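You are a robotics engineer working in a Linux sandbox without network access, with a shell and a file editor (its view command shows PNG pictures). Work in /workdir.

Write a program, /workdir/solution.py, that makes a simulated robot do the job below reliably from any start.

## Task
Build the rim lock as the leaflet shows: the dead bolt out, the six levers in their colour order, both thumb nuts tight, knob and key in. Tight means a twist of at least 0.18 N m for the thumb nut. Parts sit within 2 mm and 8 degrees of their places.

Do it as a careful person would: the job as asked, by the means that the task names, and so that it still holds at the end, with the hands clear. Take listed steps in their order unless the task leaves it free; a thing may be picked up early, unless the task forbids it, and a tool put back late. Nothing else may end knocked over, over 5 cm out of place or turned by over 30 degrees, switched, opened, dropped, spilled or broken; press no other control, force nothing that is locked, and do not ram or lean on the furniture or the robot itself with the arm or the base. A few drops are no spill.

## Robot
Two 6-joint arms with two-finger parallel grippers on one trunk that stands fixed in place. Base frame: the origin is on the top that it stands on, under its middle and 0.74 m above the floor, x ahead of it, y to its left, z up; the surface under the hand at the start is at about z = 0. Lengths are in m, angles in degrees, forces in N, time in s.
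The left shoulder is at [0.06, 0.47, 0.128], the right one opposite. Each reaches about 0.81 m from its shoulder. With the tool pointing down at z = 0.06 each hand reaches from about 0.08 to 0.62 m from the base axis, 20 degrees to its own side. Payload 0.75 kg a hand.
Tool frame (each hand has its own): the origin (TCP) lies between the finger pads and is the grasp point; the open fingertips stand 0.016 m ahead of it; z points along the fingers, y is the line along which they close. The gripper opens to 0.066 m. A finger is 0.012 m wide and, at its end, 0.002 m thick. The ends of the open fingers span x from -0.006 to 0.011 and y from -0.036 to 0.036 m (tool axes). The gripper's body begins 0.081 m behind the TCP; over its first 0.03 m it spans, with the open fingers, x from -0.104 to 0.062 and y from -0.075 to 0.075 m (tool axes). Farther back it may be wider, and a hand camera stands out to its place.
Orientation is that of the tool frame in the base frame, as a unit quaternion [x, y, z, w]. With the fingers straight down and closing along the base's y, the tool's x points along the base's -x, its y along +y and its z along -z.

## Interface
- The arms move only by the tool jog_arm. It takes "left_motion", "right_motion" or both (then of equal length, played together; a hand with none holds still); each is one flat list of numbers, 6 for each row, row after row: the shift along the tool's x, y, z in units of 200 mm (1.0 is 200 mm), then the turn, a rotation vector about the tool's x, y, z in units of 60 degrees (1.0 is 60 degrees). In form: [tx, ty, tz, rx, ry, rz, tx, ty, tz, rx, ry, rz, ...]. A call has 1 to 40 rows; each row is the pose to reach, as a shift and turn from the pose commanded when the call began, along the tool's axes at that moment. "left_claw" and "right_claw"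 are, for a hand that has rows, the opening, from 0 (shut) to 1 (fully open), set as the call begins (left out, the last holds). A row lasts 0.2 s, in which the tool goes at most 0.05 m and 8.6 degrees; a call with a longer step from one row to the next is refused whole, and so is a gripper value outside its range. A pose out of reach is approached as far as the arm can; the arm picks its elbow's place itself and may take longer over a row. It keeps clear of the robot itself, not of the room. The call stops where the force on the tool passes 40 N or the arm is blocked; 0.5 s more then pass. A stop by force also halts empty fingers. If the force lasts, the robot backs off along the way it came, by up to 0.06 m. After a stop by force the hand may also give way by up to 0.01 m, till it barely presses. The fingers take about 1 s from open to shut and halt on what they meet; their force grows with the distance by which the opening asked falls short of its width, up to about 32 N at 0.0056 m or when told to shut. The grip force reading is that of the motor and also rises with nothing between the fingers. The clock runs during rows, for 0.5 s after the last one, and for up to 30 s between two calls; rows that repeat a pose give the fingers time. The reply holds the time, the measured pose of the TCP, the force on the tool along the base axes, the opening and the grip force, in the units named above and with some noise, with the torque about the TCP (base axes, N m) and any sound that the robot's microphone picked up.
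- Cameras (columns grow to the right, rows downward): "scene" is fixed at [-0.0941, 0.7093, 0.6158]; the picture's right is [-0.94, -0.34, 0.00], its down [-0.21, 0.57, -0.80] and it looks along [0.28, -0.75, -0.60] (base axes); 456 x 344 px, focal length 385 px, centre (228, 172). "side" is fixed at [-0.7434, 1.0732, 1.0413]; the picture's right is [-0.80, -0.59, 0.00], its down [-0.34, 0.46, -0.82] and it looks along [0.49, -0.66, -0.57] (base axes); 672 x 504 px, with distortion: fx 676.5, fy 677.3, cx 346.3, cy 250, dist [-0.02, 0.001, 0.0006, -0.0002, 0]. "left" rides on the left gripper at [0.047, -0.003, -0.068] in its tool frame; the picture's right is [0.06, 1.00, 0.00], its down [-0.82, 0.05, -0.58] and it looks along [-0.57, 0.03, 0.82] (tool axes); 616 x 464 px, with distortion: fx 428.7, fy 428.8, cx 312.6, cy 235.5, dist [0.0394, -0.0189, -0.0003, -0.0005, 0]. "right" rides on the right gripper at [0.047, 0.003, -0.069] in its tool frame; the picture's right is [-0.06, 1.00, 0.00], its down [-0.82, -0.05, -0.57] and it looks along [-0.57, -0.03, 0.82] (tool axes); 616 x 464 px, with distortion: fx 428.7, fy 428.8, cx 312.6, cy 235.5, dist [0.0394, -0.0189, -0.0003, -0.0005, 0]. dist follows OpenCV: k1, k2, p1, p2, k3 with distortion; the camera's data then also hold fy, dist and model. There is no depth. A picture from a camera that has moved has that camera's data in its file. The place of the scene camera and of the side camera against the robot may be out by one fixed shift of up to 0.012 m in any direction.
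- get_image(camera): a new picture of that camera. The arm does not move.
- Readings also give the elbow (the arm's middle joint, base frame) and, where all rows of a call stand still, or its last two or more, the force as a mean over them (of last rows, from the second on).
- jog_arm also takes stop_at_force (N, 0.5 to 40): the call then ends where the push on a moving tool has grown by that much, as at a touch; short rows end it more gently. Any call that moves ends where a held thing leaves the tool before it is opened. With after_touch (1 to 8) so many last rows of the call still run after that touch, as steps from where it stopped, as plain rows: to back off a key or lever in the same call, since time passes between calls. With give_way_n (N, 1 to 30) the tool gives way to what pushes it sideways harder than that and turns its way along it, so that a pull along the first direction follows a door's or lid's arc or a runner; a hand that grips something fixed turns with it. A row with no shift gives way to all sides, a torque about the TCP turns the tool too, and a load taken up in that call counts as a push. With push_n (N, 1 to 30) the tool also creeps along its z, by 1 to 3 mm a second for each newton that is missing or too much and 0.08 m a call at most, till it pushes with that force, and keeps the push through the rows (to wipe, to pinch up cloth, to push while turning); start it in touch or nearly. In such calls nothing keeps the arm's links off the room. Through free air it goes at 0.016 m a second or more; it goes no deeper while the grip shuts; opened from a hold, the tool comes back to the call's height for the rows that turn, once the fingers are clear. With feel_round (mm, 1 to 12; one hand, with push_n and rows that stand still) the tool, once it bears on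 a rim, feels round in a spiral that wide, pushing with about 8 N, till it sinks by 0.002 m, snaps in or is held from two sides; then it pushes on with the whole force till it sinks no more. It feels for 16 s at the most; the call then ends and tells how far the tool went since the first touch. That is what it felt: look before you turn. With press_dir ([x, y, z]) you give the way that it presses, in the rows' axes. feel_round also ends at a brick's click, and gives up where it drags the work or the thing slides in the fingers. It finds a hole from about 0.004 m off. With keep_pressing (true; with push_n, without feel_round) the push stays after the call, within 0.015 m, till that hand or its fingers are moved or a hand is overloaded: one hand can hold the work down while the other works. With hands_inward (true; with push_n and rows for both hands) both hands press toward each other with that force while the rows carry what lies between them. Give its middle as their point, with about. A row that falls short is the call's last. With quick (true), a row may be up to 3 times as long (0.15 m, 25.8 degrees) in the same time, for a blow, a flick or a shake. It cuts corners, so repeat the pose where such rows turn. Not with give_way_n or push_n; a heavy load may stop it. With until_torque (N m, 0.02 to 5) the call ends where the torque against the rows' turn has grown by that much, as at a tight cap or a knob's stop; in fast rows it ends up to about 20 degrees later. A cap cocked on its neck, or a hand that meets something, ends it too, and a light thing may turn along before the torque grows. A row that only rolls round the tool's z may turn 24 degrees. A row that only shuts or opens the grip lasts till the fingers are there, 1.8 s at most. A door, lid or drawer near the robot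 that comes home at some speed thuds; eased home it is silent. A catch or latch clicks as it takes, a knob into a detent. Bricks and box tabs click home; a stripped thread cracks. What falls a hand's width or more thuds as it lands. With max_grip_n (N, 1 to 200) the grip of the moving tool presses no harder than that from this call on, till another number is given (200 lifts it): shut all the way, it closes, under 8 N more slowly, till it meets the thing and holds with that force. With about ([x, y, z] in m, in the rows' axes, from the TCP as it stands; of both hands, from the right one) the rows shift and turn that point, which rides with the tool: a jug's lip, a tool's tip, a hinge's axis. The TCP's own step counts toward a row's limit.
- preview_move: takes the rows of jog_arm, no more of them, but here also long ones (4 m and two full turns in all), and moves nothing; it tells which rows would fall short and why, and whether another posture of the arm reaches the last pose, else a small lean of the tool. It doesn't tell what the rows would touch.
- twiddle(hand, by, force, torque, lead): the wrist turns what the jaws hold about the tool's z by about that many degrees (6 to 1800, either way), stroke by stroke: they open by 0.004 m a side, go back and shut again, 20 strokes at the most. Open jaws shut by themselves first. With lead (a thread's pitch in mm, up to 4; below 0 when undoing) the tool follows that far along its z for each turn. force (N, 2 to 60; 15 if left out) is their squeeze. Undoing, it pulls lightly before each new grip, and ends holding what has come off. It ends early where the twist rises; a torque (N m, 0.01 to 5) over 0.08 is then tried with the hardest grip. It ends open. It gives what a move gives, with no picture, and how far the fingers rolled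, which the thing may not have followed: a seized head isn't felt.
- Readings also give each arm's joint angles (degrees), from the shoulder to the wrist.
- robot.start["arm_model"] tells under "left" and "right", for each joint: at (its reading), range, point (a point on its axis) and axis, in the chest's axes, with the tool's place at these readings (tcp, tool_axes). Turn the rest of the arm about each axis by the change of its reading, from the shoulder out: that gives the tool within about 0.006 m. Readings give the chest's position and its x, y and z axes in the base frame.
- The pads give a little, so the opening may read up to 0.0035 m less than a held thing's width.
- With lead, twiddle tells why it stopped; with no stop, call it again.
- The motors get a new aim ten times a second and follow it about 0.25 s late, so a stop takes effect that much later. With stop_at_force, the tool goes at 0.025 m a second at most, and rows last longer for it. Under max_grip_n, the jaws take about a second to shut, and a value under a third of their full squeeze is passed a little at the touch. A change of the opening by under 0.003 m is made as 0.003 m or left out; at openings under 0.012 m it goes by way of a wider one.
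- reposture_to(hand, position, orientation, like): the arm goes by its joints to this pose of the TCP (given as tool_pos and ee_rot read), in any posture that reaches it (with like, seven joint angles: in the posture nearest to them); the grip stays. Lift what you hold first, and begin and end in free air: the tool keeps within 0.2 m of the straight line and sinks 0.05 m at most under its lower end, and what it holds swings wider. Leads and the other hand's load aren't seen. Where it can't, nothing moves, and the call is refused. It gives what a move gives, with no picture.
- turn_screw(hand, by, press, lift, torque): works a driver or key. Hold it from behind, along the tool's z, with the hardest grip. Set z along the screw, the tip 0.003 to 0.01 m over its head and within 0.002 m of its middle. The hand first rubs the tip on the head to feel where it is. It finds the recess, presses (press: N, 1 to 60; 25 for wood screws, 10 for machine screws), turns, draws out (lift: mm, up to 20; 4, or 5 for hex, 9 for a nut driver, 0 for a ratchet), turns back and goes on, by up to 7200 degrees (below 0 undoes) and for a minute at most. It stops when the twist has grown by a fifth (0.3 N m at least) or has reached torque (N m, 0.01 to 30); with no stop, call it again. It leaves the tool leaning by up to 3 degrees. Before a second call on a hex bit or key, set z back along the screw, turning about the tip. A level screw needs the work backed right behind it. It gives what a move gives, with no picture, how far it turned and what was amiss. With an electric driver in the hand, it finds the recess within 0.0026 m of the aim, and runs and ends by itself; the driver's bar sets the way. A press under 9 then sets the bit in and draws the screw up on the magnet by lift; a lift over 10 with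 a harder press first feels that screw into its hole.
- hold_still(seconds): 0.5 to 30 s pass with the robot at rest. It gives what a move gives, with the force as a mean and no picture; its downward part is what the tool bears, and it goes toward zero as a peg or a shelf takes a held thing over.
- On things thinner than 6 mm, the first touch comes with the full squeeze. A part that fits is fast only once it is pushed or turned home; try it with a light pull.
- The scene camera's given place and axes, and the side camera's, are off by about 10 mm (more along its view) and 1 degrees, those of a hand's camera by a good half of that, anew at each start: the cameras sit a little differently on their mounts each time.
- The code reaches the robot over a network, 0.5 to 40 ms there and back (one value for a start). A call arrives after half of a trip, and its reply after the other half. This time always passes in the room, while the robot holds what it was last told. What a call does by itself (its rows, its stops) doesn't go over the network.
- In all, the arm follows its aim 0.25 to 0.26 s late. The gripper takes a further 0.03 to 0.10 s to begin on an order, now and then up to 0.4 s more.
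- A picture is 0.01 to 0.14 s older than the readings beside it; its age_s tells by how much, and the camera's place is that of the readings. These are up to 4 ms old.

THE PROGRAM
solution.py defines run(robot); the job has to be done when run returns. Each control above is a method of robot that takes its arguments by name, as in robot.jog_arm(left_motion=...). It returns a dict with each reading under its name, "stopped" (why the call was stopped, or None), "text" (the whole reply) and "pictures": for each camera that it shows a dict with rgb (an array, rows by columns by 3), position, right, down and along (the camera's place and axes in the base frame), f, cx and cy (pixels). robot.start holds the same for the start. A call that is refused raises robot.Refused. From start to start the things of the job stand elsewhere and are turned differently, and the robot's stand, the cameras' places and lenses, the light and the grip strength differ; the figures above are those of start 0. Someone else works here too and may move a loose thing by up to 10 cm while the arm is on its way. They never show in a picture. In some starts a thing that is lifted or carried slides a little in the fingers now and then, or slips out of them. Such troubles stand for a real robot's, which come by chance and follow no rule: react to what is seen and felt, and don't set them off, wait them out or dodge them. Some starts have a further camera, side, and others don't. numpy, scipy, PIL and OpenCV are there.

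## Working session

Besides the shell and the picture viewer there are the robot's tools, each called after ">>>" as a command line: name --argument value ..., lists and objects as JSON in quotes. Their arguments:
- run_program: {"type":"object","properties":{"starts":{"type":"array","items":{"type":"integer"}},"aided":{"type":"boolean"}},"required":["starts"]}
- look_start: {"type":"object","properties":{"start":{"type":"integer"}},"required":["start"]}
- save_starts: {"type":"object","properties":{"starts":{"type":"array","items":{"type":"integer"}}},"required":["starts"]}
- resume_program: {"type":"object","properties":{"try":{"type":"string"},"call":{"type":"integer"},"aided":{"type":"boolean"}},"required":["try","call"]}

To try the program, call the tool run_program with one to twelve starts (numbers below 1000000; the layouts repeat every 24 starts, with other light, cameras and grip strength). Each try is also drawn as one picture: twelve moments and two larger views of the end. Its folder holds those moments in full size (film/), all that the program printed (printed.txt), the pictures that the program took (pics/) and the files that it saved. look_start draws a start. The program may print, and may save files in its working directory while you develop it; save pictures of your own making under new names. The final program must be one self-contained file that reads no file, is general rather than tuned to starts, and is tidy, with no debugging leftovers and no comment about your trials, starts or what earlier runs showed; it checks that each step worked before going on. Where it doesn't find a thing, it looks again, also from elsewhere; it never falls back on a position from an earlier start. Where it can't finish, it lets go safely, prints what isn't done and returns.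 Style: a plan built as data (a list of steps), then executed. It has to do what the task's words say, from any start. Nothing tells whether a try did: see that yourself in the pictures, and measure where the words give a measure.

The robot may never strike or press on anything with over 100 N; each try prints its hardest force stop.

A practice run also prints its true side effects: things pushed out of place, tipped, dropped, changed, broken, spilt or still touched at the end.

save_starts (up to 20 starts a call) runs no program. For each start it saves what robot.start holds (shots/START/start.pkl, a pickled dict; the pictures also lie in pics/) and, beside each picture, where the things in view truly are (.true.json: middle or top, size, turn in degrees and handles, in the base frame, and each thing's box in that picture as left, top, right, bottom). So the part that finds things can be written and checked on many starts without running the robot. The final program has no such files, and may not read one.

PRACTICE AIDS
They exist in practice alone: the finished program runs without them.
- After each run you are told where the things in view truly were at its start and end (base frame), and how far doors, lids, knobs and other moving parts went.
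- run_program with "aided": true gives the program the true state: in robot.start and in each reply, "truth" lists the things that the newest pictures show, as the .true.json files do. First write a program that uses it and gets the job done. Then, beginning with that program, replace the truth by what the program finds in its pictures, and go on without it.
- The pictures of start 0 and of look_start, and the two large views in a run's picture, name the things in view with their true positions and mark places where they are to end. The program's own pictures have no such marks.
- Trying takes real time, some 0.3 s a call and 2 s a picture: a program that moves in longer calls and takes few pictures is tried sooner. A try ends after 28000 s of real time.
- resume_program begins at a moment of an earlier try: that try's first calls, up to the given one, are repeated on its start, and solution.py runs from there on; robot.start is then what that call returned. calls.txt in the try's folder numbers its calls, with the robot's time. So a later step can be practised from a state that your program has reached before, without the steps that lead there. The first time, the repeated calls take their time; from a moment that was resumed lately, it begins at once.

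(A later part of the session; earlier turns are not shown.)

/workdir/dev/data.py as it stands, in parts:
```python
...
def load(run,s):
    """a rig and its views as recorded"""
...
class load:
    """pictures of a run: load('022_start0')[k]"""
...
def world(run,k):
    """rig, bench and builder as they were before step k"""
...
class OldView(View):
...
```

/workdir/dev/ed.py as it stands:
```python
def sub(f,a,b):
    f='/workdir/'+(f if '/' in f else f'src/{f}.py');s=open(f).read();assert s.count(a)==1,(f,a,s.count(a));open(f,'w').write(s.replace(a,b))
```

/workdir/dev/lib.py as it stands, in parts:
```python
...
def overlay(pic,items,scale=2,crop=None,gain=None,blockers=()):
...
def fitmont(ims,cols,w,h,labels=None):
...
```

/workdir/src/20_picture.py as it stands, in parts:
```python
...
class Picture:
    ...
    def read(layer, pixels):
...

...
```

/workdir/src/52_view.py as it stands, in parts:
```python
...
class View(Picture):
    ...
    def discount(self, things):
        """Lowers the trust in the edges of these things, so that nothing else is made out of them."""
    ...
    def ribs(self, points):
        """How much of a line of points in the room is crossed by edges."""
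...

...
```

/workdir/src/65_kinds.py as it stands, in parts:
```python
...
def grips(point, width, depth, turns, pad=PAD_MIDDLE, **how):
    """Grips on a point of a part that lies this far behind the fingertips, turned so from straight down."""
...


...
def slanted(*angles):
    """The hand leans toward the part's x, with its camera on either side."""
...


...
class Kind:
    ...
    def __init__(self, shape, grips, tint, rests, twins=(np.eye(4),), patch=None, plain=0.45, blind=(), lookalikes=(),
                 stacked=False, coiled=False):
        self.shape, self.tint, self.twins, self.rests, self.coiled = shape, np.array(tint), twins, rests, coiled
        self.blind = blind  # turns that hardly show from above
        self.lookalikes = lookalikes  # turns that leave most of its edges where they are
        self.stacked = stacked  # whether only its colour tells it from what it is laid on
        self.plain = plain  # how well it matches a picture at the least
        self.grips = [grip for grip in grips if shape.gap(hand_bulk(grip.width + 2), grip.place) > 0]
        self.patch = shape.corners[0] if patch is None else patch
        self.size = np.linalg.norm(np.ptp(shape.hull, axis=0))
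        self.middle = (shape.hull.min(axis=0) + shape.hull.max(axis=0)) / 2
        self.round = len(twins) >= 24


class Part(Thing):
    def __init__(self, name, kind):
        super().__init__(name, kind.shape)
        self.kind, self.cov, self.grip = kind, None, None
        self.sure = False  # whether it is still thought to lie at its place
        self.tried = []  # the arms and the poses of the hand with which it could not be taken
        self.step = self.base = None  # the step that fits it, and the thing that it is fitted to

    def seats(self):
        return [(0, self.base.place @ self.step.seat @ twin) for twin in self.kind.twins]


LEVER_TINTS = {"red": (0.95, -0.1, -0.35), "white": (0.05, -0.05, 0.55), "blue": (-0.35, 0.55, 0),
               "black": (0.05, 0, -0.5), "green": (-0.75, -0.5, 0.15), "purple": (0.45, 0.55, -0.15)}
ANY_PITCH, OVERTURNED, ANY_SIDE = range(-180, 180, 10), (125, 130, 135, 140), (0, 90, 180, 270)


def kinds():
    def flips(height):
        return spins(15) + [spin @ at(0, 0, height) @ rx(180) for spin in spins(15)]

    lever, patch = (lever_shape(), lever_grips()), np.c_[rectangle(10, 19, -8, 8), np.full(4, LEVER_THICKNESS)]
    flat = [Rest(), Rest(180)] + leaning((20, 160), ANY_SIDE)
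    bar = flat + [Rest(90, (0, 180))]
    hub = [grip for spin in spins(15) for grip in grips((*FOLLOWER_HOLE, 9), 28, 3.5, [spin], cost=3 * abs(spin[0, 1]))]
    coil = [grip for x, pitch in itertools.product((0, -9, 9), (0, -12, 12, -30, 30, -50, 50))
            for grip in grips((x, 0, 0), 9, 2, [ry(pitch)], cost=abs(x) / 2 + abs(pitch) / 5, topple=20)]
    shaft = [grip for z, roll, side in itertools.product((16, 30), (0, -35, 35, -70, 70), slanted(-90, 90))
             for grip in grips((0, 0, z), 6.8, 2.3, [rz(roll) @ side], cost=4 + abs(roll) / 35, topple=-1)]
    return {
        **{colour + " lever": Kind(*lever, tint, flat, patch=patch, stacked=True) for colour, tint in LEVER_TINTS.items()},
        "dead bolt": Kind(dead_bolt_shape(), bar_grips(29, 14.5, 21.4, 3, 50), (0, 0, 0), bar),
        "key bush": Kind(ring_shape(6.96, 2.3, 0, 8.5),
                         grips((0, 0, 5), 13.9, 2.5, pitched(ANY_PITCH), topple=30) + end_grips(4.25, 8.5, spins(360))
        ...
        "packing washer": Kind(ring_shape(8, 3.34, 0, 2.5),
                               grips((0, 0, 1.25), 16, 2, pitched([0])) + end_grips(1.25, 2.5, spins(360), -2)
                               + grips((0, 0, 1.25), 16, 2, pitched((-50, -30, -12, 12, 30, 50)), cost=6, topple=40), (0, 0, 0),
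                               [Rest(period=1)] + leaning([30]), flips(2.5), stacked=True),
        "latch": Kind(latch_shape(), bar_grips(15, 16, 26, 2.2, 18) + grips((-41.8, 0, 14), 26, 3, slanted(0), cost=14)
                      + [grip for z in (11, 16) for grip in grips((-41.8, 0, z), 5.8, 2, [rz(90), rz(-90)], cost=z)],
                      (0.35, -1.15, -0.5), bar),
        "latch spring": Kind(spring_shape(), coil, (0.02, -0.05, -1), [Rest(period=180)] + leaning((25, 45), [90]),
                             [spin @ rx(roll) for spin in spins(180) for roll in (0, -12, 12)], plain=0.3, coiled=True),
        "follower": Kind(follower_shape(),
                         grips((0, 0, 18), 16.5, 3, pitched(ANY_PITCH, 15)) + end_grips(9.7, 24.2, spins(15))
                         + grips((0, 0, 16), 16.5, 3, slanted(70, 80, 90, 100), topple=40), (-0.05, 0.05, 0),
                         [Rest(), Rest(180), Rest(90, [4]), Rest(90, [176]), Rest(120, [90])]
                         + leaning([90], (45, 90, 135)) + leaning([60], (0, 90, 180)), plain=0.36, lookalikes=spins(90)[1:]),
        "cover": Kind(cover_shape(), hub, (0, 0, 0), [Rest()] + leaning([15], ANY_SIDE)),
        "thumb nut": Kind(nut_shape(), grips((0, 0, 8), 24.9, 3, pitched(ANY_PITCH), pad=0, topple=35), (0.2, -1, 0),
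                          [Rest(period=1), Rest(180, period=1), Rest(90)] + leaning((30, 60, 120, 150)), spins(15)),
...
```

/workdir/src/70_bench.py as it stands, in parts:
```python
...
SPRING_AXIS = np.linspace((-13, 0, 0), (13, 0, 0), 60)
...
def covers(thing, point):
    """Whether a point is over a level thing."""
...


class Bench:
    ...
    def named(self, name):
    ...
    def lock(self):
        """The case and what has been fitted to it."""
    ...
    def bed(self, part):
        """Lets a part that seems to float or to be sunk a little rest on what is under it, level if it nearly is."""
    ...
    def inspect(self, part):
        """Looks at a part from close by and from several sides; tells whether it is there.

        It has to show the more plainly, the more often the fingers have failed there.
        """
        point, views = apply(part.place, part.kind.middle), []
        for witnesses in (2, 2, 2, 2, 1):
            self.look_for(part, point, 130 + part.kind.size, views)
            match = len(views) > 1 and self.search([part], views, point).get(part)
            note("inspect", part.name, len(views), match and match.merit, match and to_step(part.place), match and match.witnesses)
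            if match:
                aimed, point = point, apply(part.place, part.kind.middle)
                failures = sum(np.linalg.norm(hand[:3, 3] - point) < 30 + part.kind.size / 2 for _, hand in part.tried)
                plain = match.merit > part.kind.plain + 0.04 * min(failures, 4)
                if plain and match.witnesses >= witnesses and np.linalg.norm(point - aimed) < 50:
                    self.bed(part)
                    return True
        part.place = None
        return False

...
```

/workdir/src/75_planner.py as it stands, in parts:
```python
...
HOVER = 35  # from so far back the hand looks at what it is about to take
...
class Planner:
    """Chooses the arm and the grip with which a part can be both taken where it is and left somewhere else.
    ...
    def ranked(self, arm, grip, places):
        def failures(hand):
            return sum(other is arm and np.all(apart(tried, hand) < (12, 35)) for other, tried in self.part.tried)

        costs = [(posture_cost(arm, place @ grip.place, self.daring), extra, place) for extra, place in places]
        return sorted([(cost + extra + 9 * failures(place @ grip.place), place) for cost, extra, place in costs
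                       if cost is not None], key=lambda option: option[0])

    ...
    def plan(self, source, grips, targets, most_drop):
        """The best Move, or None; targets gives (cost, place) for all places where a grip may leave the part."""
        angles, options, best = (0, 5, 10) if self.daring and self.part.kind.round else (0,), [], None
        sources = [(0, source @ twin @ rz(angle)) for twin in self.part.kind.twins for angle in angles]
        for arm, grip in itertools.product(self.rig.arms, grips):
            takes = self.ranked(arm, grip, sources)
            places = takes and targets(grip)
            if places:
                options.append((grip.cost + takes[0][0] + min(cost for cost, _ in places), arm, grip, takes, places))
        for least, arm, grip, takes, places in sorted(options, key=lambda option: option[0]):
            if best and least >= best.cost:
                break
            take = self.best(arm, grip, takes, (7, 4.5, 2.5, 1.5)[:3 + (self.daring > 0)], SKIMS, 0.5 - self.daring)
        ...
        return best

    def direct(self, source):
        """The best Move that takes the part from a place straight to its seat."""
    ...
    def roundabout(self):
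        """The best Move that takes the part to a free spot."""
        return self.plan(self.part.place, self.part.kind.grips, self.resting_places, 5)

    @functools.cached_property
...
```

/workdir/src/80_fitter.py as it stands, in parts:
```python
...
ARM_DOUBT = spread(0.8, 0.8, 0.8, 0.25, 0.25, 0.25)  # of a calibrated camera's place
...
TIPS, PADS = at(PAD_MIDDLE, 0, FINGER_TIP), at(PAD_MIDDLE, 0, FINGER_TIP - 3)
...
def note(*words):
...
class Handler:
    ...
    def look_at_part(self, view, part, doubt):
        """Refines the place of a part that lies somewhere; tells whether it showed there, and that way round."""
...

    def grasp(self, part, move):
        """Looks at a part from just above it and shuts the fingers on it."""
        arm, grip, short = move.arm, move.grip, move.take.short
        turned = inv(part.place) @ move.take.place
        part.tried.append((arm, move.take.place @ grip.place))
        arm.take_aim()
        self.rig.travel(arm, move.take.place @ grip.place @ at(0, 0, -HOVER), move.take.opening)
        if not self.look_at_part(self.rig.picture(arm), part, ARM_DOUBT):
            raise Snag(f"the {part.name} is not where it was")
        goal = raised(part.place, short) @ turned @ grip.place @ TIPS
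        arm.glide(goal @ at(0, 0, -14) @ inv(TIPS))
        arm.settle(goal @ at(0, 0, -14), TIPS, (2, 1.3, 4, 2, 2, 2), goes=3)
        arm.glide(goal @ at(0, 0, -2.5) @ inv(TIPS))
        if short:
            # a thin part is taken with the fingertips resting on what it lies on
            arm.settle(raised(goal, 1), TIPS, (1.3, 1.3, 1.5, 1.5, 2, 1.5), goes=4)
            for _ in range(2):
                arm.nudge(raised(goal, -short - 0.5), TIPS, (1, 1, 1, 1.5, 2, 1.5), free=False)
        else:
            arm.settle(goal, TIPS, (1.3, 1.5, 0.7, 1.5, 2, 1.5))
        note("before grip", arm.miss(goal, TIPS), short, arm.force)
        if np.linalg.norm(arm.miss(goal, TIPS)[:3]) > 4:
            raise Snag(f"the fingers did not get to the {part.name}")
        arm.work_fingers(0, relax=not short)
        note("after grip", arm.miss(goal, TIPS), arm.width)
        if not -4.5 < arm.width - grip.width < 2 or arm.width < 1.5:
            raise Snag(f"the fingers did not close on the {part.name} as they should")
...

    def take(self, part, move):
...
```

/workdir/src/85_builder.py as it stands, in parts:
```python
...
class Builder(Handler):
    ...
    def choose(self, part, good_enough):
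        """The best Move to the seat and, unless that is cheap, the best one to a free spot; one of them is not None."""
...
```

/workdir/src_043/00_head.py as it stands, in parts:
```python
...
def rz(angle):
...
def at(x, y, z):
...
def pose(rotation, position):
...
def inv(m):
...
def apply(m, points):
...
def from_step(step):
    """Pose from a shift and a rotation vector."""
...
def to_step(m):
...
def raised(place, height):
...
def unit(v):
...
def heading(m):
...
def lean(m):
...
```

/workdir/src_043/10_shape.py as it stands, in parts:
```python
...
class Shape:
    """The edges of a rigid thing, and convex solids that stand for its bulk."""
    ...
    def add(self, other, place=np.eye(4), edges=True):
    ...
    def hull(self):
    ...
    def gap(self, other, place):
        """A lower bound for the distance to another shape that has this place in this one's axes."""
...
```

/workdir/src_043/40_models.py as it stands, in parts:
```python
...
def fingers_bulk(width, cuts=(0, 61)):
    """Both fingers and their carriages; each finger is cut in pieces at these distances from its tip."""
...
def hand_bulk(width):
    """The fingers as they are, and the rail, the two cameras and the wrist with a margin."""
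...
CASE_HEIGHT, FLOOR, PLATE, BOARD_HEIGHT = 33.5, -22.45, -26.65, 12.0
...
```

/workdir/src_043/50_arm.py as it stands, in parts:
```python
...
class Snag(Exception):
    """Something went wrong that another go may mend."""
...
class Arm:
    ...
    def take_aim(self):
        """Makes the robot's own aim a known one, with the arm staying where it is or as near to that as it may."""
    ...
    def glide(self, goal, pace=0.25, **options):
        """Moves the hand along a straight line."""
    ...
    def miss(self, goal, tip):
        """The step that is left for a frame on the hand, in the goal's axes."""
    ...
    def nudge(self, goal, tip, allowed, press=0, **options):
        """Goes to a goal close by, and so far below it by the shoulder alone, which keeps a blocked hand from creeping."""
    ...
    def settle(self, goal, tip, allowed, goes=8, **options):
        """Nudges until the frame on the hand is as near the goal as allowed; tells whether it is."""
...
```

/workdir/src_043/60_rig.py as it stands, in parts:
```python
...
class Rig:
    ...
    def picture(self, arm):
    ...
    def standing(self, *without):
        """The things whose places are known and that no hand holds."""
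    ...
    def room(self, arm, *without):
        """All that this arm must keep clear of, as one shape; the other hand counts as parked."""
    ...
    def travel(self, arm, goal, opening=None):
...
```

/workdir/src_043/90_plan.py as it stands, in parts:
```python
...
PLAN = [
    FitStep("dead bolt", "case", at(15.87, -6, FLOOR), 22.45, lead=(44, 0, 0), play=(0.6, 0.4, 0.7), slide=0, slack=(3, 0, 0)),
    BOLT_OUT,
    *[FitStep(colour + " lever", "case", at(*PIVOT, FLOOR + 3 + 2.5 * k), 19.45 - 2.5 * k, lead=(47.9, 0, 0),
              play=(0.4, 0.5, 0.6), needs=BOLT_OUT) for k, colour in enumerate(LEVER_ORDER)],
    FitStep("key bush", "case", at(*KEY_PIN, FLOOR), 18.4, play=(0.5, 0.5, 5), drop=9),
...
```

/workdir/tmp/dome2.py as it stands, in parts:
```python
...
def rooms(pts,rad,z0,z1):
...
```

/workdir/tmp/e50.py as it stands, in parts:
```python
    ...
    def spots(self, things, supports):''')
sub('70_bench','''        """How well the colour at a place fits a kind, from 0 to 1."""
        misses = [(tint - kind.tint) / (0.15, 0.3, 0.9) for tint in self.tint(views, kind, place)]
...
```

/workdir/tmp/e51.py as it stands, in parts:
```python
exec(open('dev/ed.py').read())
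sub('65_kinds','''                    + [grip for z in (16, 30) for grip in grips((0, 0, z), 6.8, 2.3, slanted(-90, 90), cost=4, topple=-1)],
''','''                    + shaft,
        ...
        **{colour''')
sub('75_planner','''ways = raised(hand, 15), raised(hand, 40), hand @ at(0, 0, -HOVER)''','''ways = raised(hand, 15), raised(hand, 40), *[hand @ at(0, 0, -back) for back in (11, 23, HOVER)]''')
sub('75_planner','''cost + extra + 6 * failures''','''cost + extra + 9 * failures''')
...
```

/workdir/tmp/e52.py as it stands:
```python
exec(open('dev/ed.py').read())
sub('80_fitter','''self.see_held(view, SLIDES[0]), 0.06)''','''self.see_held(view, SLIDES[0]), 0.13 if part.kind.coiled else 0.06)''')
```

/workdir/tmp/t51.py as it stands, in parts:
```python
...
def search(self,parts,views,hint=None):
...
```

View /workdir/tmp/a.png

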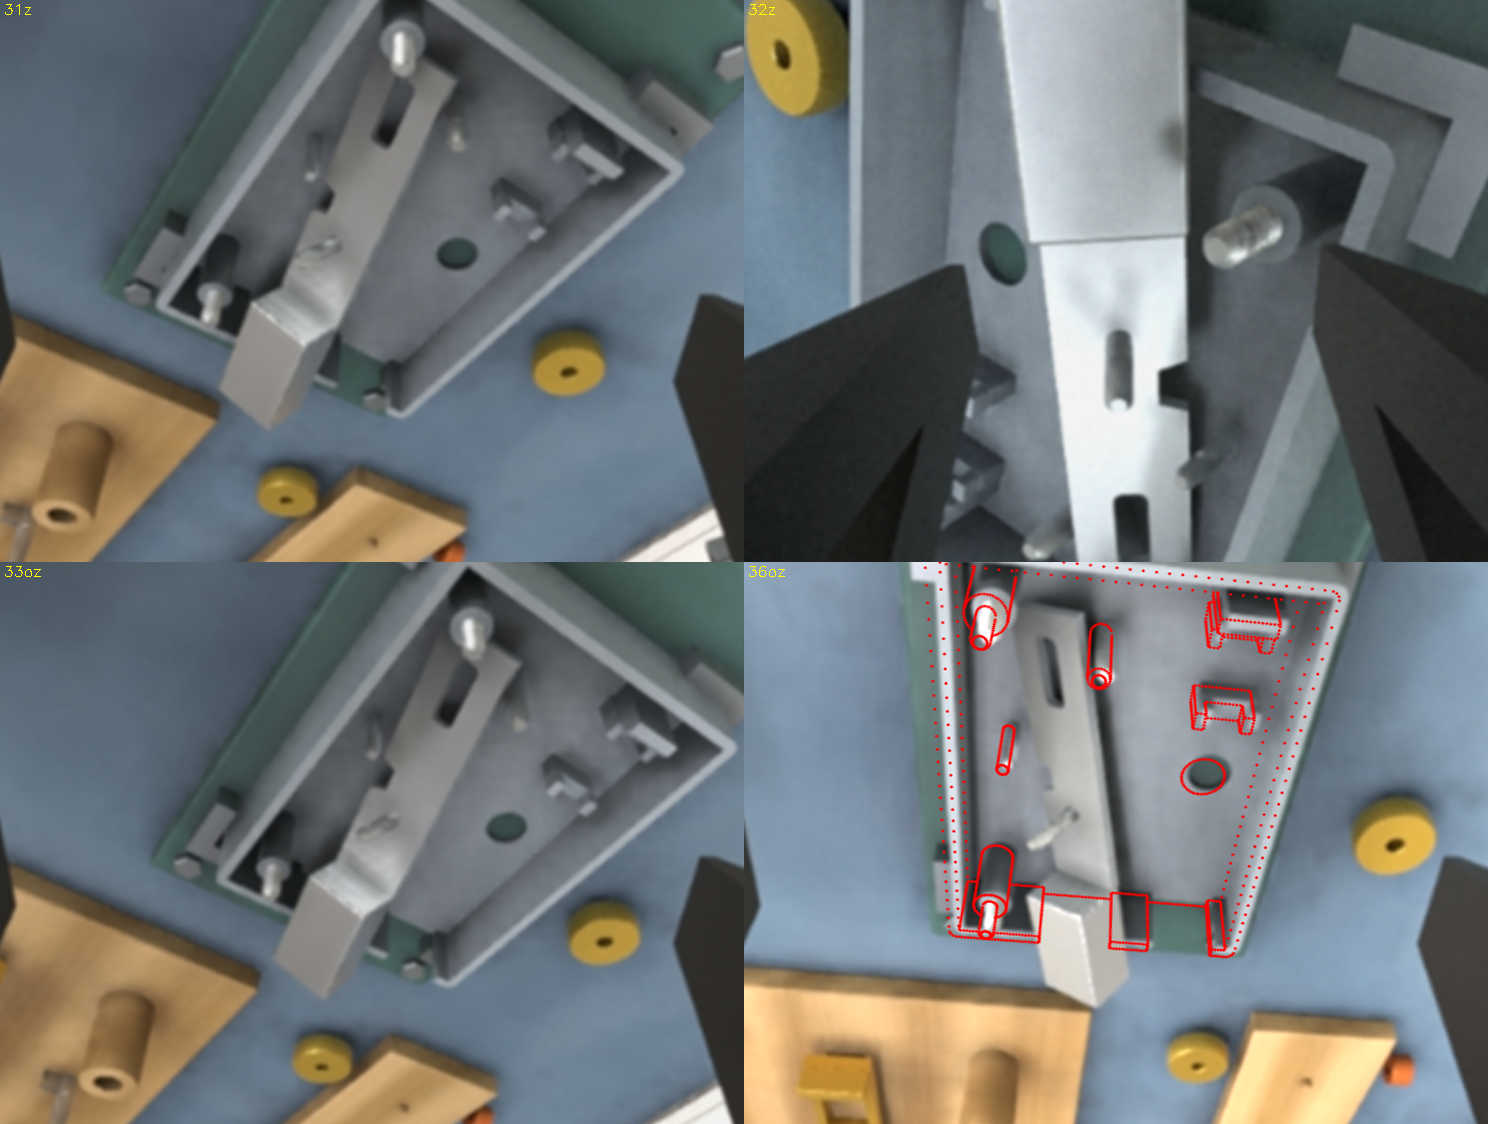

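```bash
cd /workdir && cat src/10_shape.py; sed -n 100,148p src/40_models.py; cat > tmp/t52.py <<'EOF'
exec(open('/workdir/dev/data.py').read())
run='045_start1031';rig,B,b=world(run,0);D=load(run);part=B.named('dead bolt')[0];part.step,part.base=PLAN[0],B.case
P=dict(D.pics[32]['places']);part.place=P['dead bolt'];print(to_step(B.case.place),to_step(P['case']));B.case.place=P['case']
mv,_=b.choose(part,12);room=rig.room(mv.arm,part)
for M in part.place,part.place@from_step(np.array([-2.58,-0.77,1.83,-0.05,0.88,0.09])):
    H=M@mv.grip.place;print(mv.cost,[round(room.gap(hand_bulk(mv.take.opening),H@at(0,0,-z)),1) for z in range(0,30,3)])
EOF
python3 tmp/t52.py
```

```text
# ---------------------------------------------------------------- edge models

def circle(x, y, radius, n=24, start=0):
    a = np.radians(start) + np.arange(n) * 2 * np.pi / n
    return np.c_[x + radius * np.cos(a), y + radius * np.sin(a)]


def rectangle(x0, x1, y0, y1, radius=0):
    if not radius:
        return np.array([(x1, y1), (x0, y1), (x0, y0), (x1, y0)], float)
    centres = rectangle(x0 + radius, x1 - radius, y0 + radius, y1 - radius)
    return np.vstack([circle(*c, radius, 16, 90 * k)[:5] for k, c in enumerate(centres)])


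class Shape:
    """The edges of a rigid thing, and convex solids that stand for its bulk."""

    def __init__(self, vague=0.12):
        self.vague = vague  # how far its size may be from what pictures show
        self.edges = np.zeros((0, 5, 3))  # two ends, the normals of two faces, (is sharp, 0, 0)
        self.corners = []
        self._solids = self._samples = self._packed = None

    def loft(self, rings, hole=False, solid=True, place=np.eye(4)):
        """A skin over counter-clockwise rings of equally many points, from the bottom up."""
        rings = apply(place, rings)
        ahead = np.roll(rings, -1, axis=1)
        side = unit(np.cross(ahead[1:] - rings[:-1], rings[1:] - ahead[:-1])) * (-1 if hole else 1)
        cap = np.broadcast_to(place[:3, 2], side[:1].shape)
        faces = np.concatenate([-cap, side, cap])
        for a, b, m, n in ((rings, ahead, faces[:-1], faces[1:]),
                           (rings[:-1], rings[1:], side, np.roll(side, 1, axis=1))):
            sharp = (np.sum(m * n, axis=-1, keepdims=True) < 0.85) * np.array([1., 0, 0])
            self.edges = np.vstack([self.edges, np.stack([a, b, m, n, sharp], axis=2).reshape(-1, 5, 3)])
        if solid and not hole:
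            self.corners.append(rings.reshape(-1, 3))
        return self

    def prism(self, outline, z0, z1, **how):
        return self.loft([np.c_[outline, np.full(len(outline), z)] for z in (z0, z1)], **how)

    def box(self, x0, x1, y0, y1, z0, z1, **how):
        return self.prism(rectangle(x0, x1, y0, y1), z0, z1, **how)

    def lathe(self, x, y, profile, **how):
        return self.loft([np.c_[circle(x, y, r), np.full(24, z)] for r, z in profile], **how)

    def rod(self, x, y, radius, z0, z1, **how):
        return self.lathe(x, y, [(radius, z0), (radius, z1)], **how)

    def mark(self, points, normal=(0, 0, 1)):
        """An open line drawn on a face."""
        rows = [[a, b, normal, normal, (1, 0, 0)] for a, b in zip(points, points[1:])]
        self.edges = np.vstack([self.edges, np.array(rows, float)])
        return self

    def bulk(self, x0, x1, y0, y1, z0, z1):
        self.corners.append(np.array(list(itertools.product((x0, x1), (y0, y1), (z0, z1))), float))
        return self

    def add(self, other, place=np.eye(4), edges=True):
        if edges:
            moved = other.edges.copy()
            moved[:, :2] = apply(place, moved[:, :2])
            moved[:, 2:4] = moved[:, 2:4] @ place[:3, :3].T
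            self.edges = np.vstack([self.edges, moved])
        self.corners += [apply(place, c) for c in other.corners]
        return self

    @property
    def solids(self):
        if self._solids is None:
            self._solids = [np.unique(ConvexHull(c).equations.round(5), axis=0) for c in self.corners]
        return self._solids

    @property
    def hull(self):
        return np.vstack(self.corners)

    def separations(self, other, place):
        """How far each solid of another shape, at this place, lies outside the best face of each of these."""
        for shape in (self, other):
            if shape._packed is None:
                shape._packed = [(np.vstack(rows), np.cumsum([0] + [len(r) for r in rows[:-1]]))
                                 for rows in (shape.solids, shape.corners)]
        (planes, solids), (corners, others) = self._packed[0], other._packed[1]
        outside = planes[:, :3] @ apply(place, corners).T + planes[:, 3:]
        return np.maximum.reduceat(np.minimum.reduceat(outside, others, axis=1), solids, axis=0)

    def gap(self, other, place):
        """A lower bound for the distance to another shape that has this place in this one's axes."""
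        return np.maximum(self.separations(other, place), other.separations(self, inv(place)).T).min()

    @property
    def samples(self):
        """Points about a millimetre apart on the edges: the edge of each, and how far along it."""
        if self._samples is None:
            length = np.linalg.norm(self.edges[:, 1] - self.edges[:, 0], axis=1)
            counts = np.ceil(length / np.clip(length / 30, 1.0, 4.0)).astype(int) * (length > 0.05)
            index = np.repeat(np.arange(len(counts)), counts)
            self._samples = index, np.concatenate([(np.arange(n) + 0.5) / max(n, 1) for n in counts])
        return self._samples

    def points(self, index, along):
        return self.edges[index, 0] + along[:, None] * (self.edges[index, 1] - self.edges[index, 0])

    def seen_from(self, eye, most=2000):
        """The edge samples that face the eye and that the thing's own bulk leaves in sight."""
        index, along = self.samples
        points, edges = self.points(index, along), self.edges[index]
        toward = unit(eye - points)
        facing = np.einsum("nkj,nj->nk", edges[:, 2:4], toward)
        keep = np.where(edges[:, 4, 0] > 0, facing.max(axis=1) > 0.06, facing[:, 0] * facing[:, 1] < 0)
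        keep = np.flatnonzero(keep & (np.abs(np.sum(unit(edges[:, 1] - edges[:, 0]) * toward, axis=1)) < 0.98))
        keep = keep[np.linspace(0, len(keep) - 1, min(len(keep), most)).astype(int)]
        keep = keep[~self.hides(eye, points[keep])]
        return index[keep], along[keep]

    def hides(self, eye, points, margin=-0.12):
        """Which of the points the bulk, grown by the margin, hides from the eye."""
        hidden = np.zeros(len(points), bool)
        for planes in self.solids:
            a = planes[:, :3] @ eye + planes[:, 3] - margin
            b = points @ planes[:, :3].T + planes[:, 3] - margin
            near = ~((a > 0) & (b > 0)).any(axis=1)
            b = b[near]
            t = a / np.where(a == b, 1e-9, a - b)
            enter = np.where((a > 0) & (b <= 0), t, 0).max(axis=1)
            leave = np.where((a <= 0) & (b > 0), t, 1).min(axis=1)
            hidden[near] |= enter < leave
        return hidden


    s.prism(rectangle(-52.95, -34.55, -3.1, 3.1, 2), 0, 3, hole=True).box(22.3, 59.75, -10.7, 10.7, 0, 17.5)
    return s.lathe(STUMP, 0, [(2.1, 3), (2.1, 20.55), (1.2, 21.55)])


def lever_shape():
    """A lever without its belly and gate, which differ from one to the next."""
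    nose, top = rectangle(0, 57.9, -12, 12, 2.5), LEVER_THICKNESS
    tail = [(6, 12), (-6.5, 8.5), (-8, 6.7), (-8, -6.7), (-6.5, -8.5), (6, -12), (20.9, -12), (42, -12)]
    s = Shape().prism(np.vstack([nose[:5], tail, nose[15:]]), 0, top, solid=False).rod(0, 0, 3.27, 0, top, hole=True)
    s.edges = s.edges[(s.edges[:, :2, 0].min(axis=1) < 20) | (s.edges[:, :2, 0].max(axis=1) > 43)]
    s.bulk(6, 57, -11.9, 11.9, 0, top).bulk(-7, 6, -8.4, 8.4, 0, top)
    cuts = [[(20.9, -12), (20.9, -7.45), (29.9, -7.45)]]
    cuts += [[(a, 3.8), (b, 3.8), (b, -3.8), (a, -3.8)] for a, b in ((38.5, 33.2), (45.5, 50.6))]
    for cut in cuts:
        s.mark([(x, y, top) for x, y in cut]).mark([(x, y, 0) for x, y in cut], (0, 0, -1))
    return s.mark([(7, -12, top), (7, 12, top)]).mark([(29.9, -7.45, top), (29.9, 12, top)])


def ring_shape(outer, inner, z0, z1):
    return Shape().rod(0, 0, outer, z0, z1).rod(0, 0, inner, z0, z1, hole=True)


def latch_shape():
    frame = np.array([(-44.7, 0), (27, 0), (27, 17.5), (9.1, 17.5), (9.1, 6), (-38.95, 6), (-38.95, 16.8), (-44.7, 16.8)])
    s = Shape().prism(frame, -13, 13, place=rx(90), solid=False).box(-38.95, 3, -8.9, 8.9, 0, 6, hole=True)
    s.bulk(-44.7, -39, -13, 13, 0, 16.8).bulk(9.1, 27, -13, 13, 0, 17.5).bulk(3, 9.1, -13, 13, 0, 6)
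    s.bulk(-39, 3, 8.9, 13, 0, 6).bulk(-39, 3, -13, -8.9, 0, 6)
    return s.prism(np.array([(27, 0), (44.7, 0), (44.7, 1.7), (31.5, 17.8), (27, 17.8)]), -10, 10, place=rx(90))


def follower_shape():
    s = Shape().rod(0, 0, 8.25, 0, 21.8).rod(0, 0, 6.1, -2.4, 0).box(-3.7, 3.7, -3.7, 3.7, -2.4, 21.8, hole=True)
    return s.box(-15.55, -4.3, -7.05, 7.05, 0, 9)


def cover_shape():
    top = COVER_THICKNESS
    arc = circle(*KEYHOLE, 3.92, 18, -60)[:16]
    s = Shape().prism(rectangle(-62, 62, -46.2, 46.2, 3.5), top - 0.05, top, solid=False).bulk(-61, 61, -45, 45, 0, top)
    for hole in (np.vstack([arc, [(-3.85, -42.65), (-0.05, -42.65)]]), *(circle(*stud, 2.7) for stud in STUDS)):
        s.mark(np.c_[np.vstack([hole, hole[:1]]), np.full(len(hole) + 1, top)])
    s.lathe(*FOLLOWER_HOLE, [(14, top), (14, 14), (13, 15)])
    return s.lathe(*FOLLOWER_HOLE, [(5, 14), (6.27, 15)], hole=True)


def nut_shape():
    return Shape().rod(0, 0, 12.45, 3.5, 12.25).rod(0, 0, 6.9, 0, 3.5).rod(0, 0, 2.87, 0, 12.25, hole=True)


[182.58  -9.84  33.5   -0.    -0.   -90.14] [181.59 -10.    33.5   -0.    -0.   -90.09]
7.290205430218374 [np.float64(-5.4), np.float64(-4.1), np.float64(-4.4), np.float64(-3.8), np.float64(-4.4), np.float64(-2.7), np.float64(-1.0), np.float64(0.7), np.float64(3.4), np.float64(6.2)]
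7.290205430218374 [np.float64(-5.3), np.float64(-4.3), np.float64(-3.8), np.float64(-4.1), np.float64(-3.1), np.float64(-1.4), np.float64(0.4), np.float64(2.2), np.float64(4.9), np.float64(7.7)]
```

```bash
cd /workdir && cp -r src src_045 && cat > tmp/e53.py <<'EOF'
exec(open('dev/ed.py').read())
sub('10_shape','''    @property
    def samples(self):''','''    def chords(self, points):
        """How far lines through the points first meet the bulk along y, and last leave it; far off where they miss it."""
        spans = []
        for planes in self.solids:
            cuts = -(points @ planes[:, :3].T + planes[:, 3]) / (planes[:, 1] + 1e-9)
            enter, leave = cuts[..., planes[:, 1] < 0].max(axis=-1), cuts[..., planes[:, 1] >= 0].min(axis=-1)
            spans.append((np.where(enter < leave, enter, 1e3), np.where(enter < leave, leave, -1e3)))
        return np.min(spans, axis=0)[0], np.max(spans, axis=0)[1]

    @property
    def samples(self):''')
sub('65_kinds','''        self.round = len(twins) >= 24
''','''        self.round = len(twins) >= 24

    def pinches(self, place):
        """Makeshift grips near the top of a part that lies so, wherever it has two opposite faces."""
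        up, found, topples = place[2, :3], [], [grip.topple for grip in self.grips]
        for axis in (axis for axis in np.eye(3) if abs(axis @ up) < 0.85 and not self.round):
            back = unit(up - axis * (axis @ up))
            frame = pose(np.c_[np.cross(axis, back), axis, back], self.middle)
            shape = Shape().add(self.shape, inv(frame), edges=False)
            (left, _, low), (right, _, high) = shape.hull.min(axis=0), shape.hull.max(axis=0)
            points = np.array([[(x, 0, z) for z in np.arange(high - 0.2, low, -1)] for x in np.arange(left + 0.2, right)])
            near, far = shape.chords(points)
            flat = (far > near) & (far < near + 50)
            for side in (near, far):
                flat &= cv2.morphologyEx(side, cv2.MORPH_GRADIENT, np.ones((5, 3)), borderValue=1e3) < 0.7
            for i in np.flatnonzero(flat.any(axis=1))[::5]:
                cell = i, flat[i].argmax()
                point, width = apply(frame, points[cell] + (0, (near + far)[cell] / 2, 0)), round((far - near)[cell], 1)
                leverage = np.linalg.norm(np.cross(point - self.grips[0].place[:3, 3], up))
                for depth in (1.2, 4):
                    found += grips(point, width, depth, [frame @ turned for turned in slanted(0, -20, 20, -40, 40)],
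                                   cost=10 + leverage / 8 - depth, topple=-1 if min(topples) < 0 else min(46, max(topples)))
        return self.possible(found)

    def possible(self, grips):
        return [grip for grip in grips if self.shape.gap(hand_bulk(grip.width + 2), grip.place) > 0]
''')
sub('65_kinds','''self.grips = [grip for grip in grips if shape.gap(hand_bulk(grip.width + 2), grip.place) > 0]''','''self.grips = self.possible(grips)''')
sub('75_planner','''        """The best Move that takes the part to a free spot."""
        return self.plan(self.part.place, self.part.kind.grips, self.resting_places, 5)
''','''        """The best Move that takes the part to a free spot; makeshift grips count where the others fail."""
        part = self.part
        moves = [self.plan(part.place, part.kind.grips, self.resting_places, 5)]
        if part.tried or not moves[0]:
            moves.append(self.plan(part.place, part.kind.pinches(part.place), self.resting_places, 5))
        return min(filter(None, moves), key=lambda move: move.cost, default=None)
''')
sub('75_planner','''cost + extra + 9 * failures''','''cost + extra + 14 * failures''')
EOF
python3 tmp/e53.py; cat > tmp/t53.py <<'EOF'
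exec(open('/workdir/dev/data.py').read())
import time
def show(m,part):
    return m and (m.arm.side,round(float(m.cost),1),'pt',(m.grip.place@PADS)[:3,3].round().tolist(),'w',m.grip.width,m.take.opening,m.take.short,'tilt',round(180-lean(m.take.place@m.grip.place)),round(180-lean(m.leave.place@m.grip.place)),'lean',round(lean(m.leave.place)),'gap',round(float(rig.room(m.arm,part).gap(hand_bulk(m.take.opening),raised(m.take.place,m.take.short)@m.grip.place)),1))
for run,k,pic in ('045_start1031',0,32),('045_start1026',10,69),('045_start1007',6,50):
    rig,B,b=world(run,k);D=load(run);part=B.named(PLAN[k].name)[0];part.step,part.base=PLAN[k],B.case
    P=dict(D.pics[pic]['places']);part.place=P[part.name]
    t=time.time();n=len(part.kind.pinches(part.place));t1=time.time();mv,asd=b.choose(part,12);print(run,n,round(t1-t,1),round(time.time()-t1),show(mv,part),show(asd,part))
EOF
python3 tmp/t53.py; grep -h -A9 "step 20 " runs/04[15]*/log.txt | grep "after grip" | cut -c1-100; grep -h "after grip.* [01]\.[0-9]$\|after grip.* -0\.[0-9]$" runs/0[34]*/log.txt | awk '{print $NF}' | sort | uniq -c
```

```text
045_start1031 507 0.1 3 None ('right', 13.9, 'pt', [41.0, -5.0, 25.0], 'w', np.float64(37.4), np.float64(51.4), 0, 'tilt', 21, 16, 'lean', 0, 'gap', 7.8)
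045_start1026 305 0.0 5 None ('right', 48.2, 'pt', [-9.0, -0.0, 9.0], 'w', np.float64(26.0), np.float64(31.0), 0, 'tilt', 40, 52, 'lean', 88, 'gap', 1.3)
045_start1007 180 0.0 8 None ('right', 22.9, 'pt', [65.0, 10.0, 2.0], 'w', np.float64(2.5), np.float64(11.5), 0, 'tilt', 41, 46, 'lean', 44, 'gap', 0.7)
[1292 p204] after grip [-1.02  0.46  0.49 -0.44 -0.2  -0.38] 3.6
[926 p156] after grip [-0.43 -1.05  0.31  0.04  0.25  0.23] 3.4
      8 0.0
```

```bash
cd /workdir && cat > tmp/e54.py <<'EOF'
exec(open('dev/ed.py').read())
sub('65_kinds','''axis, back], self.middle)''','''axis, back], (0, 0, 0))''')
sub('80_fitter','''or arm.width < 1.5:''','''or arm.width < 1:''')
EOF
python3 tmp/e54.py; python3 tmp/t53.py
cat > tmp/t54.py <<'EOF'
exec(open('/workdir/dev/data.py').read())
import time
run='045_start1013';rig,B,b=world(run,12);D=load(run);part=B.named('latch spring')[0];part.step,part.base=PLAN[12],B.case;part.sure=False;ims=[]
for idx in [86,87],[89,90],[86,87,89,90],[92,93],[92,93,94],[92,93,94,95,96],[98,99],[98,99,100],[98,99,100,101],[103,104],[103,104,105],[107,108,109]:
    V=[OldView(D[k],rig) for k in idx]
    for v in V: v.discount(rig.standing(part))
    part.place=None;t=time.time();m=B.search([part],V,np.array((155,-30,24.))).get(part)
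    if m:
        prof=[sum(v.ribs(apply(m.place@at(x,0,0),SPRING_AXIS)) for v in V)/len(V) for x in range(-15,16,3)]
        print(idx,to_step(m.place).round(),round(m.merit,2),m.witnesses,np.sqrt(m.cov.diagonal()[:3]).round(1),np.round(prof,2),flush=True)
        ims+=[overlay(v,[(part.shape,inv(v.camera)@m.place)],3,'auto') for v in V[:2]]
cv2.imwrite('tmp/a.png',fitmont(ims[:24],8,180,180))
EOF
python3 tmp/t54.py
```

```text
045_start1031 711 0.1 3 None ('right', 13.9, 'pt', [41.0, -5.0, 14.0], 'w', np.float64(37.4), np.float64(51.4), 0, 'tilt', 21, 16, 'lean', 0, 'gap', 8.2)
045_start1026 318 0.0 6 None ('left', 44.9, 'pt', [-12.0, -0.0, 2.0], 'w', np.float64(26.0), np.float64(35.0), 0, 'tilt', 40, 52, 'lean', 88, 'gap', 2.9)
045_start1007 363 0.0 25 None ('right', 22.9, 'pt', [35.0, 10.0, 1.0], 'w', np.float64(2.5), np.float64(7.5), 0, 'tilt', 36, 46, 'lean', 44, 'gap', 1.0)
[86, 87] [162. -30.  19.  12.  -3. 132.] 0.48 2 [0.6 0.1 0.6] [0.28 0.31 0.34 0.36 0.38 0.35 0.33 0.35 0.32 0.3  0.27]
[89, 90] [167. -35.  14.  11.  -6. 129.] 0.52 2 [0.6 0.3 0.4] [0.23 0.29 0.31 0.35 0.36 0.37 0.38 0.39 0.42 0.43 0.35]
[86, 87, 89, 90] [161. -28.  15.  10.  -4. 131.] 0.44 3 [1.7 0.2 1.4] [0.3  0.32 0.33 0.35 0.34 0.36 0.35 0.3  0.26 0.22 0.17]
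[92, 93] [157. -35.  15.   7.  -8. 123.] 0.66 1 [3.6 0.6 2.9] [0.46 0.47 0.5  0.49 0.45 0.41 0.34 0.24 0.15 0.12 0.09]
[92, 93, 94] [158. -38.  11.   6.  -9. 124.] 0.56 2 [0.3 0.1 0.4] [0.27 0.32 0.37 0.36 0.36 0.36 0.35 0.35 0.31 0.28 0.24]
[92, 93, 94, 95, 96] [155. -35.  14.   3.   8. 126.] 0.7 3 [0.1 0.1 0.5] [0.41 0.45 0.5  0.53 0.55 0.54 0.47 0.39 0.33 0.27 0.23]
[98, 99] [156. -35.  15.  -1.  -4. 126.] 0.25 0 [5.2 5.2 5.2] [0.37 0.37 0.4  0.38 0.32 0.3  0.22 0.13 0.09 0.05 0.05]
[98, 99, 100] [156. -35.  15.  -1. -13. 126.] 0.7 2 [0.3 0.1 0.4] [0.34 0.36 0.42 0.41 0.41 0.4  0.34 0.28 0.24 0.22 0.18]
[98, 99, 100, 101] [156. -35.  15.  -1. -13. 126.] 0.58 3 [0.3 0.1 0.4] [0.36 0.4  0.46 0.46 0.47 0.46 0.4  0.34 0.29 0.26 0.21]
[103, 104] [158. -37.  15.   6.  -3. 125.] 0.68 1 [3.6 0.4 2.9] [0.29 0.31 0.34 0.36 0.34 0.28 0.19 0.14 0.14 0.12 0.08]
[103, 104, 105] [160. -40.  12.   6.  -2. 125.] 0.7 2 [0.3 0.1 0.4] [0.2  0.24 0.27 0.31 0.32 0.3  0.29 0.3  0.29 0.27 0.23]
[107, 108, 109] [155. -32.   8. -14. -48. -46.] 0.42 2 [0.6 0.3 0.2] [0.32 0.36 0.37 0.39 0.39 0.41 0.41 0.42 0.43 0.39 0.36]
```

View /workdir/tmp/a.png

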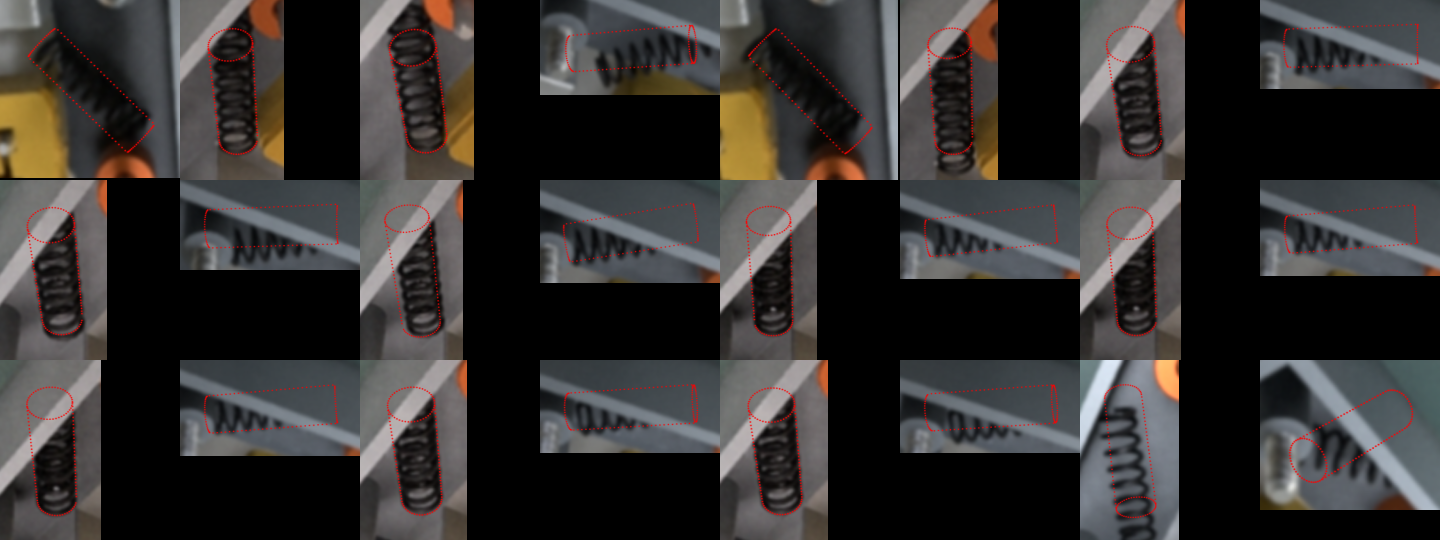

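```bash
cd /workdir && cat > tmp/e55.py <<'EOF'
exec(open('dev/ed.py').read())
sub('80_fitter','''    def grasp(self, part, move):
        """Looks at a part from just above it and shuts the fingers on it."""
        arm, grip, short = move.arm, move.grip, move.take.short
        turned = inv(part.place) @ move.take.place
        part.tried.append((arm, move.take.place @ grip.place))
        arm.take_aim()
        self.rig.travel(arm, move.take.place @ grip.place @ at(0, 0, -HOVER), move.take.opening)
        if not self.look_at_part(self.rig.picture(arm), part, ARM_DOUBT):
            raise Snag(f"the {part.name} is not where it was")
        goal = raised(part.place, short) @ turned @ grip.place @ TIPS
        arm.glide(goal @ at(0, 0, -14) @ inv(TIPS))
        arm.settle(goal @ at(0, 0, -14), TIPS, (2, 1.3, 4, 2, 2, 2), goes=3)
        arm.glide(goal @ at(0, 0, -2.5) @ inv(TIPS))
        if short:
            # a thin part is taken with the fingertips resting on what it lies on
            arm.settle(raised(goal, 1), TIPS, (1.3, 1.3, 1.5, 1.5, 2, 1.5), goes=4)
            for _ in range(2):
                arm.nudge(raised(goal, -short - 0.5), TIPS, (1, 1, 1, 1.5, 2, 1.5), free=False)
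        else:
            arm.settle(goal, TIPS, (1.3, 1.5, 0.7, 1.5, 2, 1.5))
        note("before grip", arm.miss(goal, TIPS), short, arm.force)
        if np.linalg.norm(arm.miss(goal, TIPS)[:3]) > 4:
            raise Snag(f"the fingers did not get to the {part.name}")
''','''    def close_in(self, arm, goal, short):
        """Brings the open fingertips to a goal, and gives up as soon as something holds them back; tells whether they are there."""
        def near(within):
            return np.linalg.norm(arm.miss(goal, TIPS)[:3]) < within

        arm.glide(goal @ at(0, 0, -14) @ inv(TIPS))
        arm.settle(goal @ at(0, 0, -14), TIPS, (2, 1.3, 4, 2, 2, 2), goes=3)
        if not near(20):
            return False
        arm.glide(goal @ at(0, 0, -2.5) @ inv(TIPS))
        aim, allowed = (raised(goal, 1), (1.3, 1.3, 1.5, 1.5, 2, 1.5)) if short else (goal, (1.3, 1.5, 0.7, 1.5, 2, 1.5))
        for within in (10, 6.5, *[5] * (2 if short else 6)):
            note("  closing", arm.miss(goal, TIPS)[:3], arm.force)
            if not near(within) or arm.settle(aim, TIPS, allowed, goes=1):
                break
        # a thin part is taken with the fingertips resting on what it lies on
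        for _ in range(2 if short and near(4) else 0):
            arm.nudge(raised(goal, -short - 0.5), TIPS, (1, 1, 1, 1.5, 2, 1.5), free=False)
        note("before grip", arm.miss(goal, TIPS), short, arm.force)
        return near(4)

    def grasp(self, part, move):
        """Looks at a part from just above it and shuts the fingers on it."""
        arm, grip, short = move.arm, move.grip, move.take.short
        turned, planned = inv(part.place) @ move.take.place, raised(move.take.place, short) @ grip.place
        part.tried.append((arm, planned))
        arm.take_aim()
        self.rig.travel(arm, move.take.place @ grip.place @ at(0, 0, -HOVER), move.take.opening)
        there = self.look_at_part(self.rig.picture(arm), part, ARM_DOUBT)
        hand = raised(part.place, short) @ turned @ grip.place
        before, after = (self.rig.room(arm, part).gap(hand_bulk(move.take.opening), place) for place in (planned, hand))
        note("room", before, after)
        if not there or after < min(before, 0) - 4.5:
            raise Snag(f"the {part.name} is not where it was")
        if not self.close_in(arm, hand @ TIPS, short):
            raise Snag(f"the fingers did not get to the {part.name}")
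''')
sub('80_fitter','''note("after grip", arm.miss(goal, TIPS), arm.width)''','''note("after grip", arm.miss(hand @ TIPS, TIPS), arm.width)''')
sub('70_bench','''match = len(views) > 1 and self''','''match = len(views) > 1 + covers(self.case, point) and self''')
sub('65_kinds','''for roll in (0, -12, 12)], plain=0.3, coiled=True),''','''for roll in range(-36, 37, 12)], plain=0.3, coiled=True),''')
sub('65_kinds','''itertools.product((0, -9, 9), (0, -12''','''itertools.product((0, -9, 9, -14, 14), (0, -12''')
EOF
python3 tmp/e55.py
cat > tmp/t55.py <<'EOF'
exec(open('/workdir/dev/data.py').read())
import time
rng=np.random.default_rng(int(sys.argv[2]));k=int(sys.argv[1])
rig,B,b=world('045_start1013',k);part=B.named(PLAN[k].name)[0];part.step,part.base=PLAN[k],B.case;kind=part.kind
def gap(M): return min(t.shape.gap(kind.shape,inv(t.place)@M) for t in B.lock())
out=[]
while len(out)<int(sys.argv[3]):
    rest=rng.choice([r for r in kind.rests if not r.leaning]);T=rz(rng.uniform(0,360))@rest.poses[0]@at(*-kind.middle)
    M=B.case.place@at(rng.uniform(-58,58),rng.uniform(-42,42),FLOOR+.2-apply(T,kind.shape.hull)[:,2].min())@T
    if gap(M)<0: continue
    part.place=M;part.cov=np.eye(6);B.bed(part);t=time.time()
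    for daring in 0,1.2,3,6,9:
        P=Planner(rig,B,part,daring)
        if daring==9 or P.direct(part.place) or P.roundabout(): break
    out.append(daring)
    if daring>2: print(' ',daring,(inv(B.case.place)@M)[:2,3].round(),round(lean(M)),round(heading(inv(B.case.place)@M)),round(time.time()-t),flush=True)
print(part.name,collections.Counter(out))
EOF
(timeout 280 python3 tmp/t55.py 12 0 25; timeout 200 python3 tmp/t55.py 9 0 20 ) > tmp/o1.txt 2>&1 & (timeout 240 python3 tmp/t55.py 8 0 20; timeout 240 python3 tmp/t55.py 14 0 10) > tmp/o2.txt 2>&1; wait; cat tmp/o1.txt tmp/o2.txt
```

```text
(no output)
```

```bash
cd /workdir && sed -i 's/    if daring>2: print/    if 1: print/' tmp/t55.py && (timeout 45 python3 -X faulthandler -c "
import faulthandler,sys;faulthandler.dump_traceback_later(40)
sys.argv=['x','12','0','25'];exec(open('tmp/t55.py').read())" 2>&1 | tail -30)
```

```text
Timeout (0:00:40)!
Thread 0x00007f5c3a0aa780 (most recent call first):
  File "/workdir/src/10_shape.py", line 87 in separations
  File "/workdir/src/10_shape.py", line 92 in gap
  File "/workdir/src/60_rig.py", line 22 in gap
  File "/workdir/src/75_planner.py", line 59 in best
  File "/workdir/src/75_planner.py", line 88 in plan
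  File "/workdir/src/75_planner.py", line 104 in roundabout
  File "<string>", line 14 in <module>
  File "<string>", line 3 in <module>
```

```bash
cd /workdir && cat > tmp/e56.py <<'EOF'
exec(open('dev/ed.py').read())
sub('75_planner','''        angles, options, best = (0, 5, 10) if self.daring and self.part.kind.round else (0,), [], None
        sources = [(0, source @ twin @ rz(angle)) for twin in self.part.kind.twins for angle in angles]
        for arm, grip in itertools.product(self.rig.arms, grips):
            takes = self.ranked(arm, grip, sources)
            places = takes and targets(grip)
            if places:
                options.append((grip.cost + takes[0][0] + min(cost for cost, _ in places), arm, grip, takes, places))
''','''        kind, options, best = self.part.kind, [], None
        angles = (0, 5, 10) if self.daring and kind.round else (0,)
        sources = [source @ twin @ rz(angle) for twin in kind.twins for angle in angles]
        near = self.rooms[self.rig.arms[0]].around(apply(source, kind.middle), kind.size / 2 + 20)
        for grip in grips:
            tips = fingers_bulk(grip.width + 1, (0, 4, 9, 16, 26))
            free = [(0, place) for place in sources if near.gap(tips, raised(place, 2) @ grip.place) > -1 - self.daring]
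            places = free and targets(grip)
            for arm in self.rig.arms if places else ():
                if takes := self.ranked(arm, grip, free):
                    options.append((grip.cost + takes[0][0] + min(cost for cost, _ in places), arm, grip, takes, places))
''')
sub('10_shape','''    def separations(self, other, place):''','''    def around(self, point, reach):
        """The solids that come about so near to a point, as a shape."""
        near = Shape()
        near.corners = [c for c in self.corners if np.linalg.norm(point - point.clip(c.min(axis=0), c.max(axis=0))) < reach]
        return near

    def separations(self, other, place):''')
EOF
python3 tmp/e56.py; sed -i 's/    if 1: print/    if daring>2 or time.time()-t>8: print/' tmp/t55.py
(timeout 90 python3 tmp/t55.py 12 0 20; timeout 60 python3 tmp/t53.py ) > tmp/o1.txt 2>&1 & (timeout 50 python3 tmp/t55.py 8 0 15; timeout 50 python3 tmp/t55.py 9 0 15;timeout 50 python3 tmp/t55.py 14 0 8) > tmp/o2.txt 2>&1; wait; cat tmp/o1.txt tmp/o2.txt
```

```text
  6 [ 26. -30.] 0 -146 68
  0 [52. 22.] 90 -164 25
  1.2 [36. 35.] 0 6 15
  1.2 [39. 24.] 0 30 20
  3 [-35. -34.] 0 146 6
  0 [ 33. -24.] 0 82 42
```

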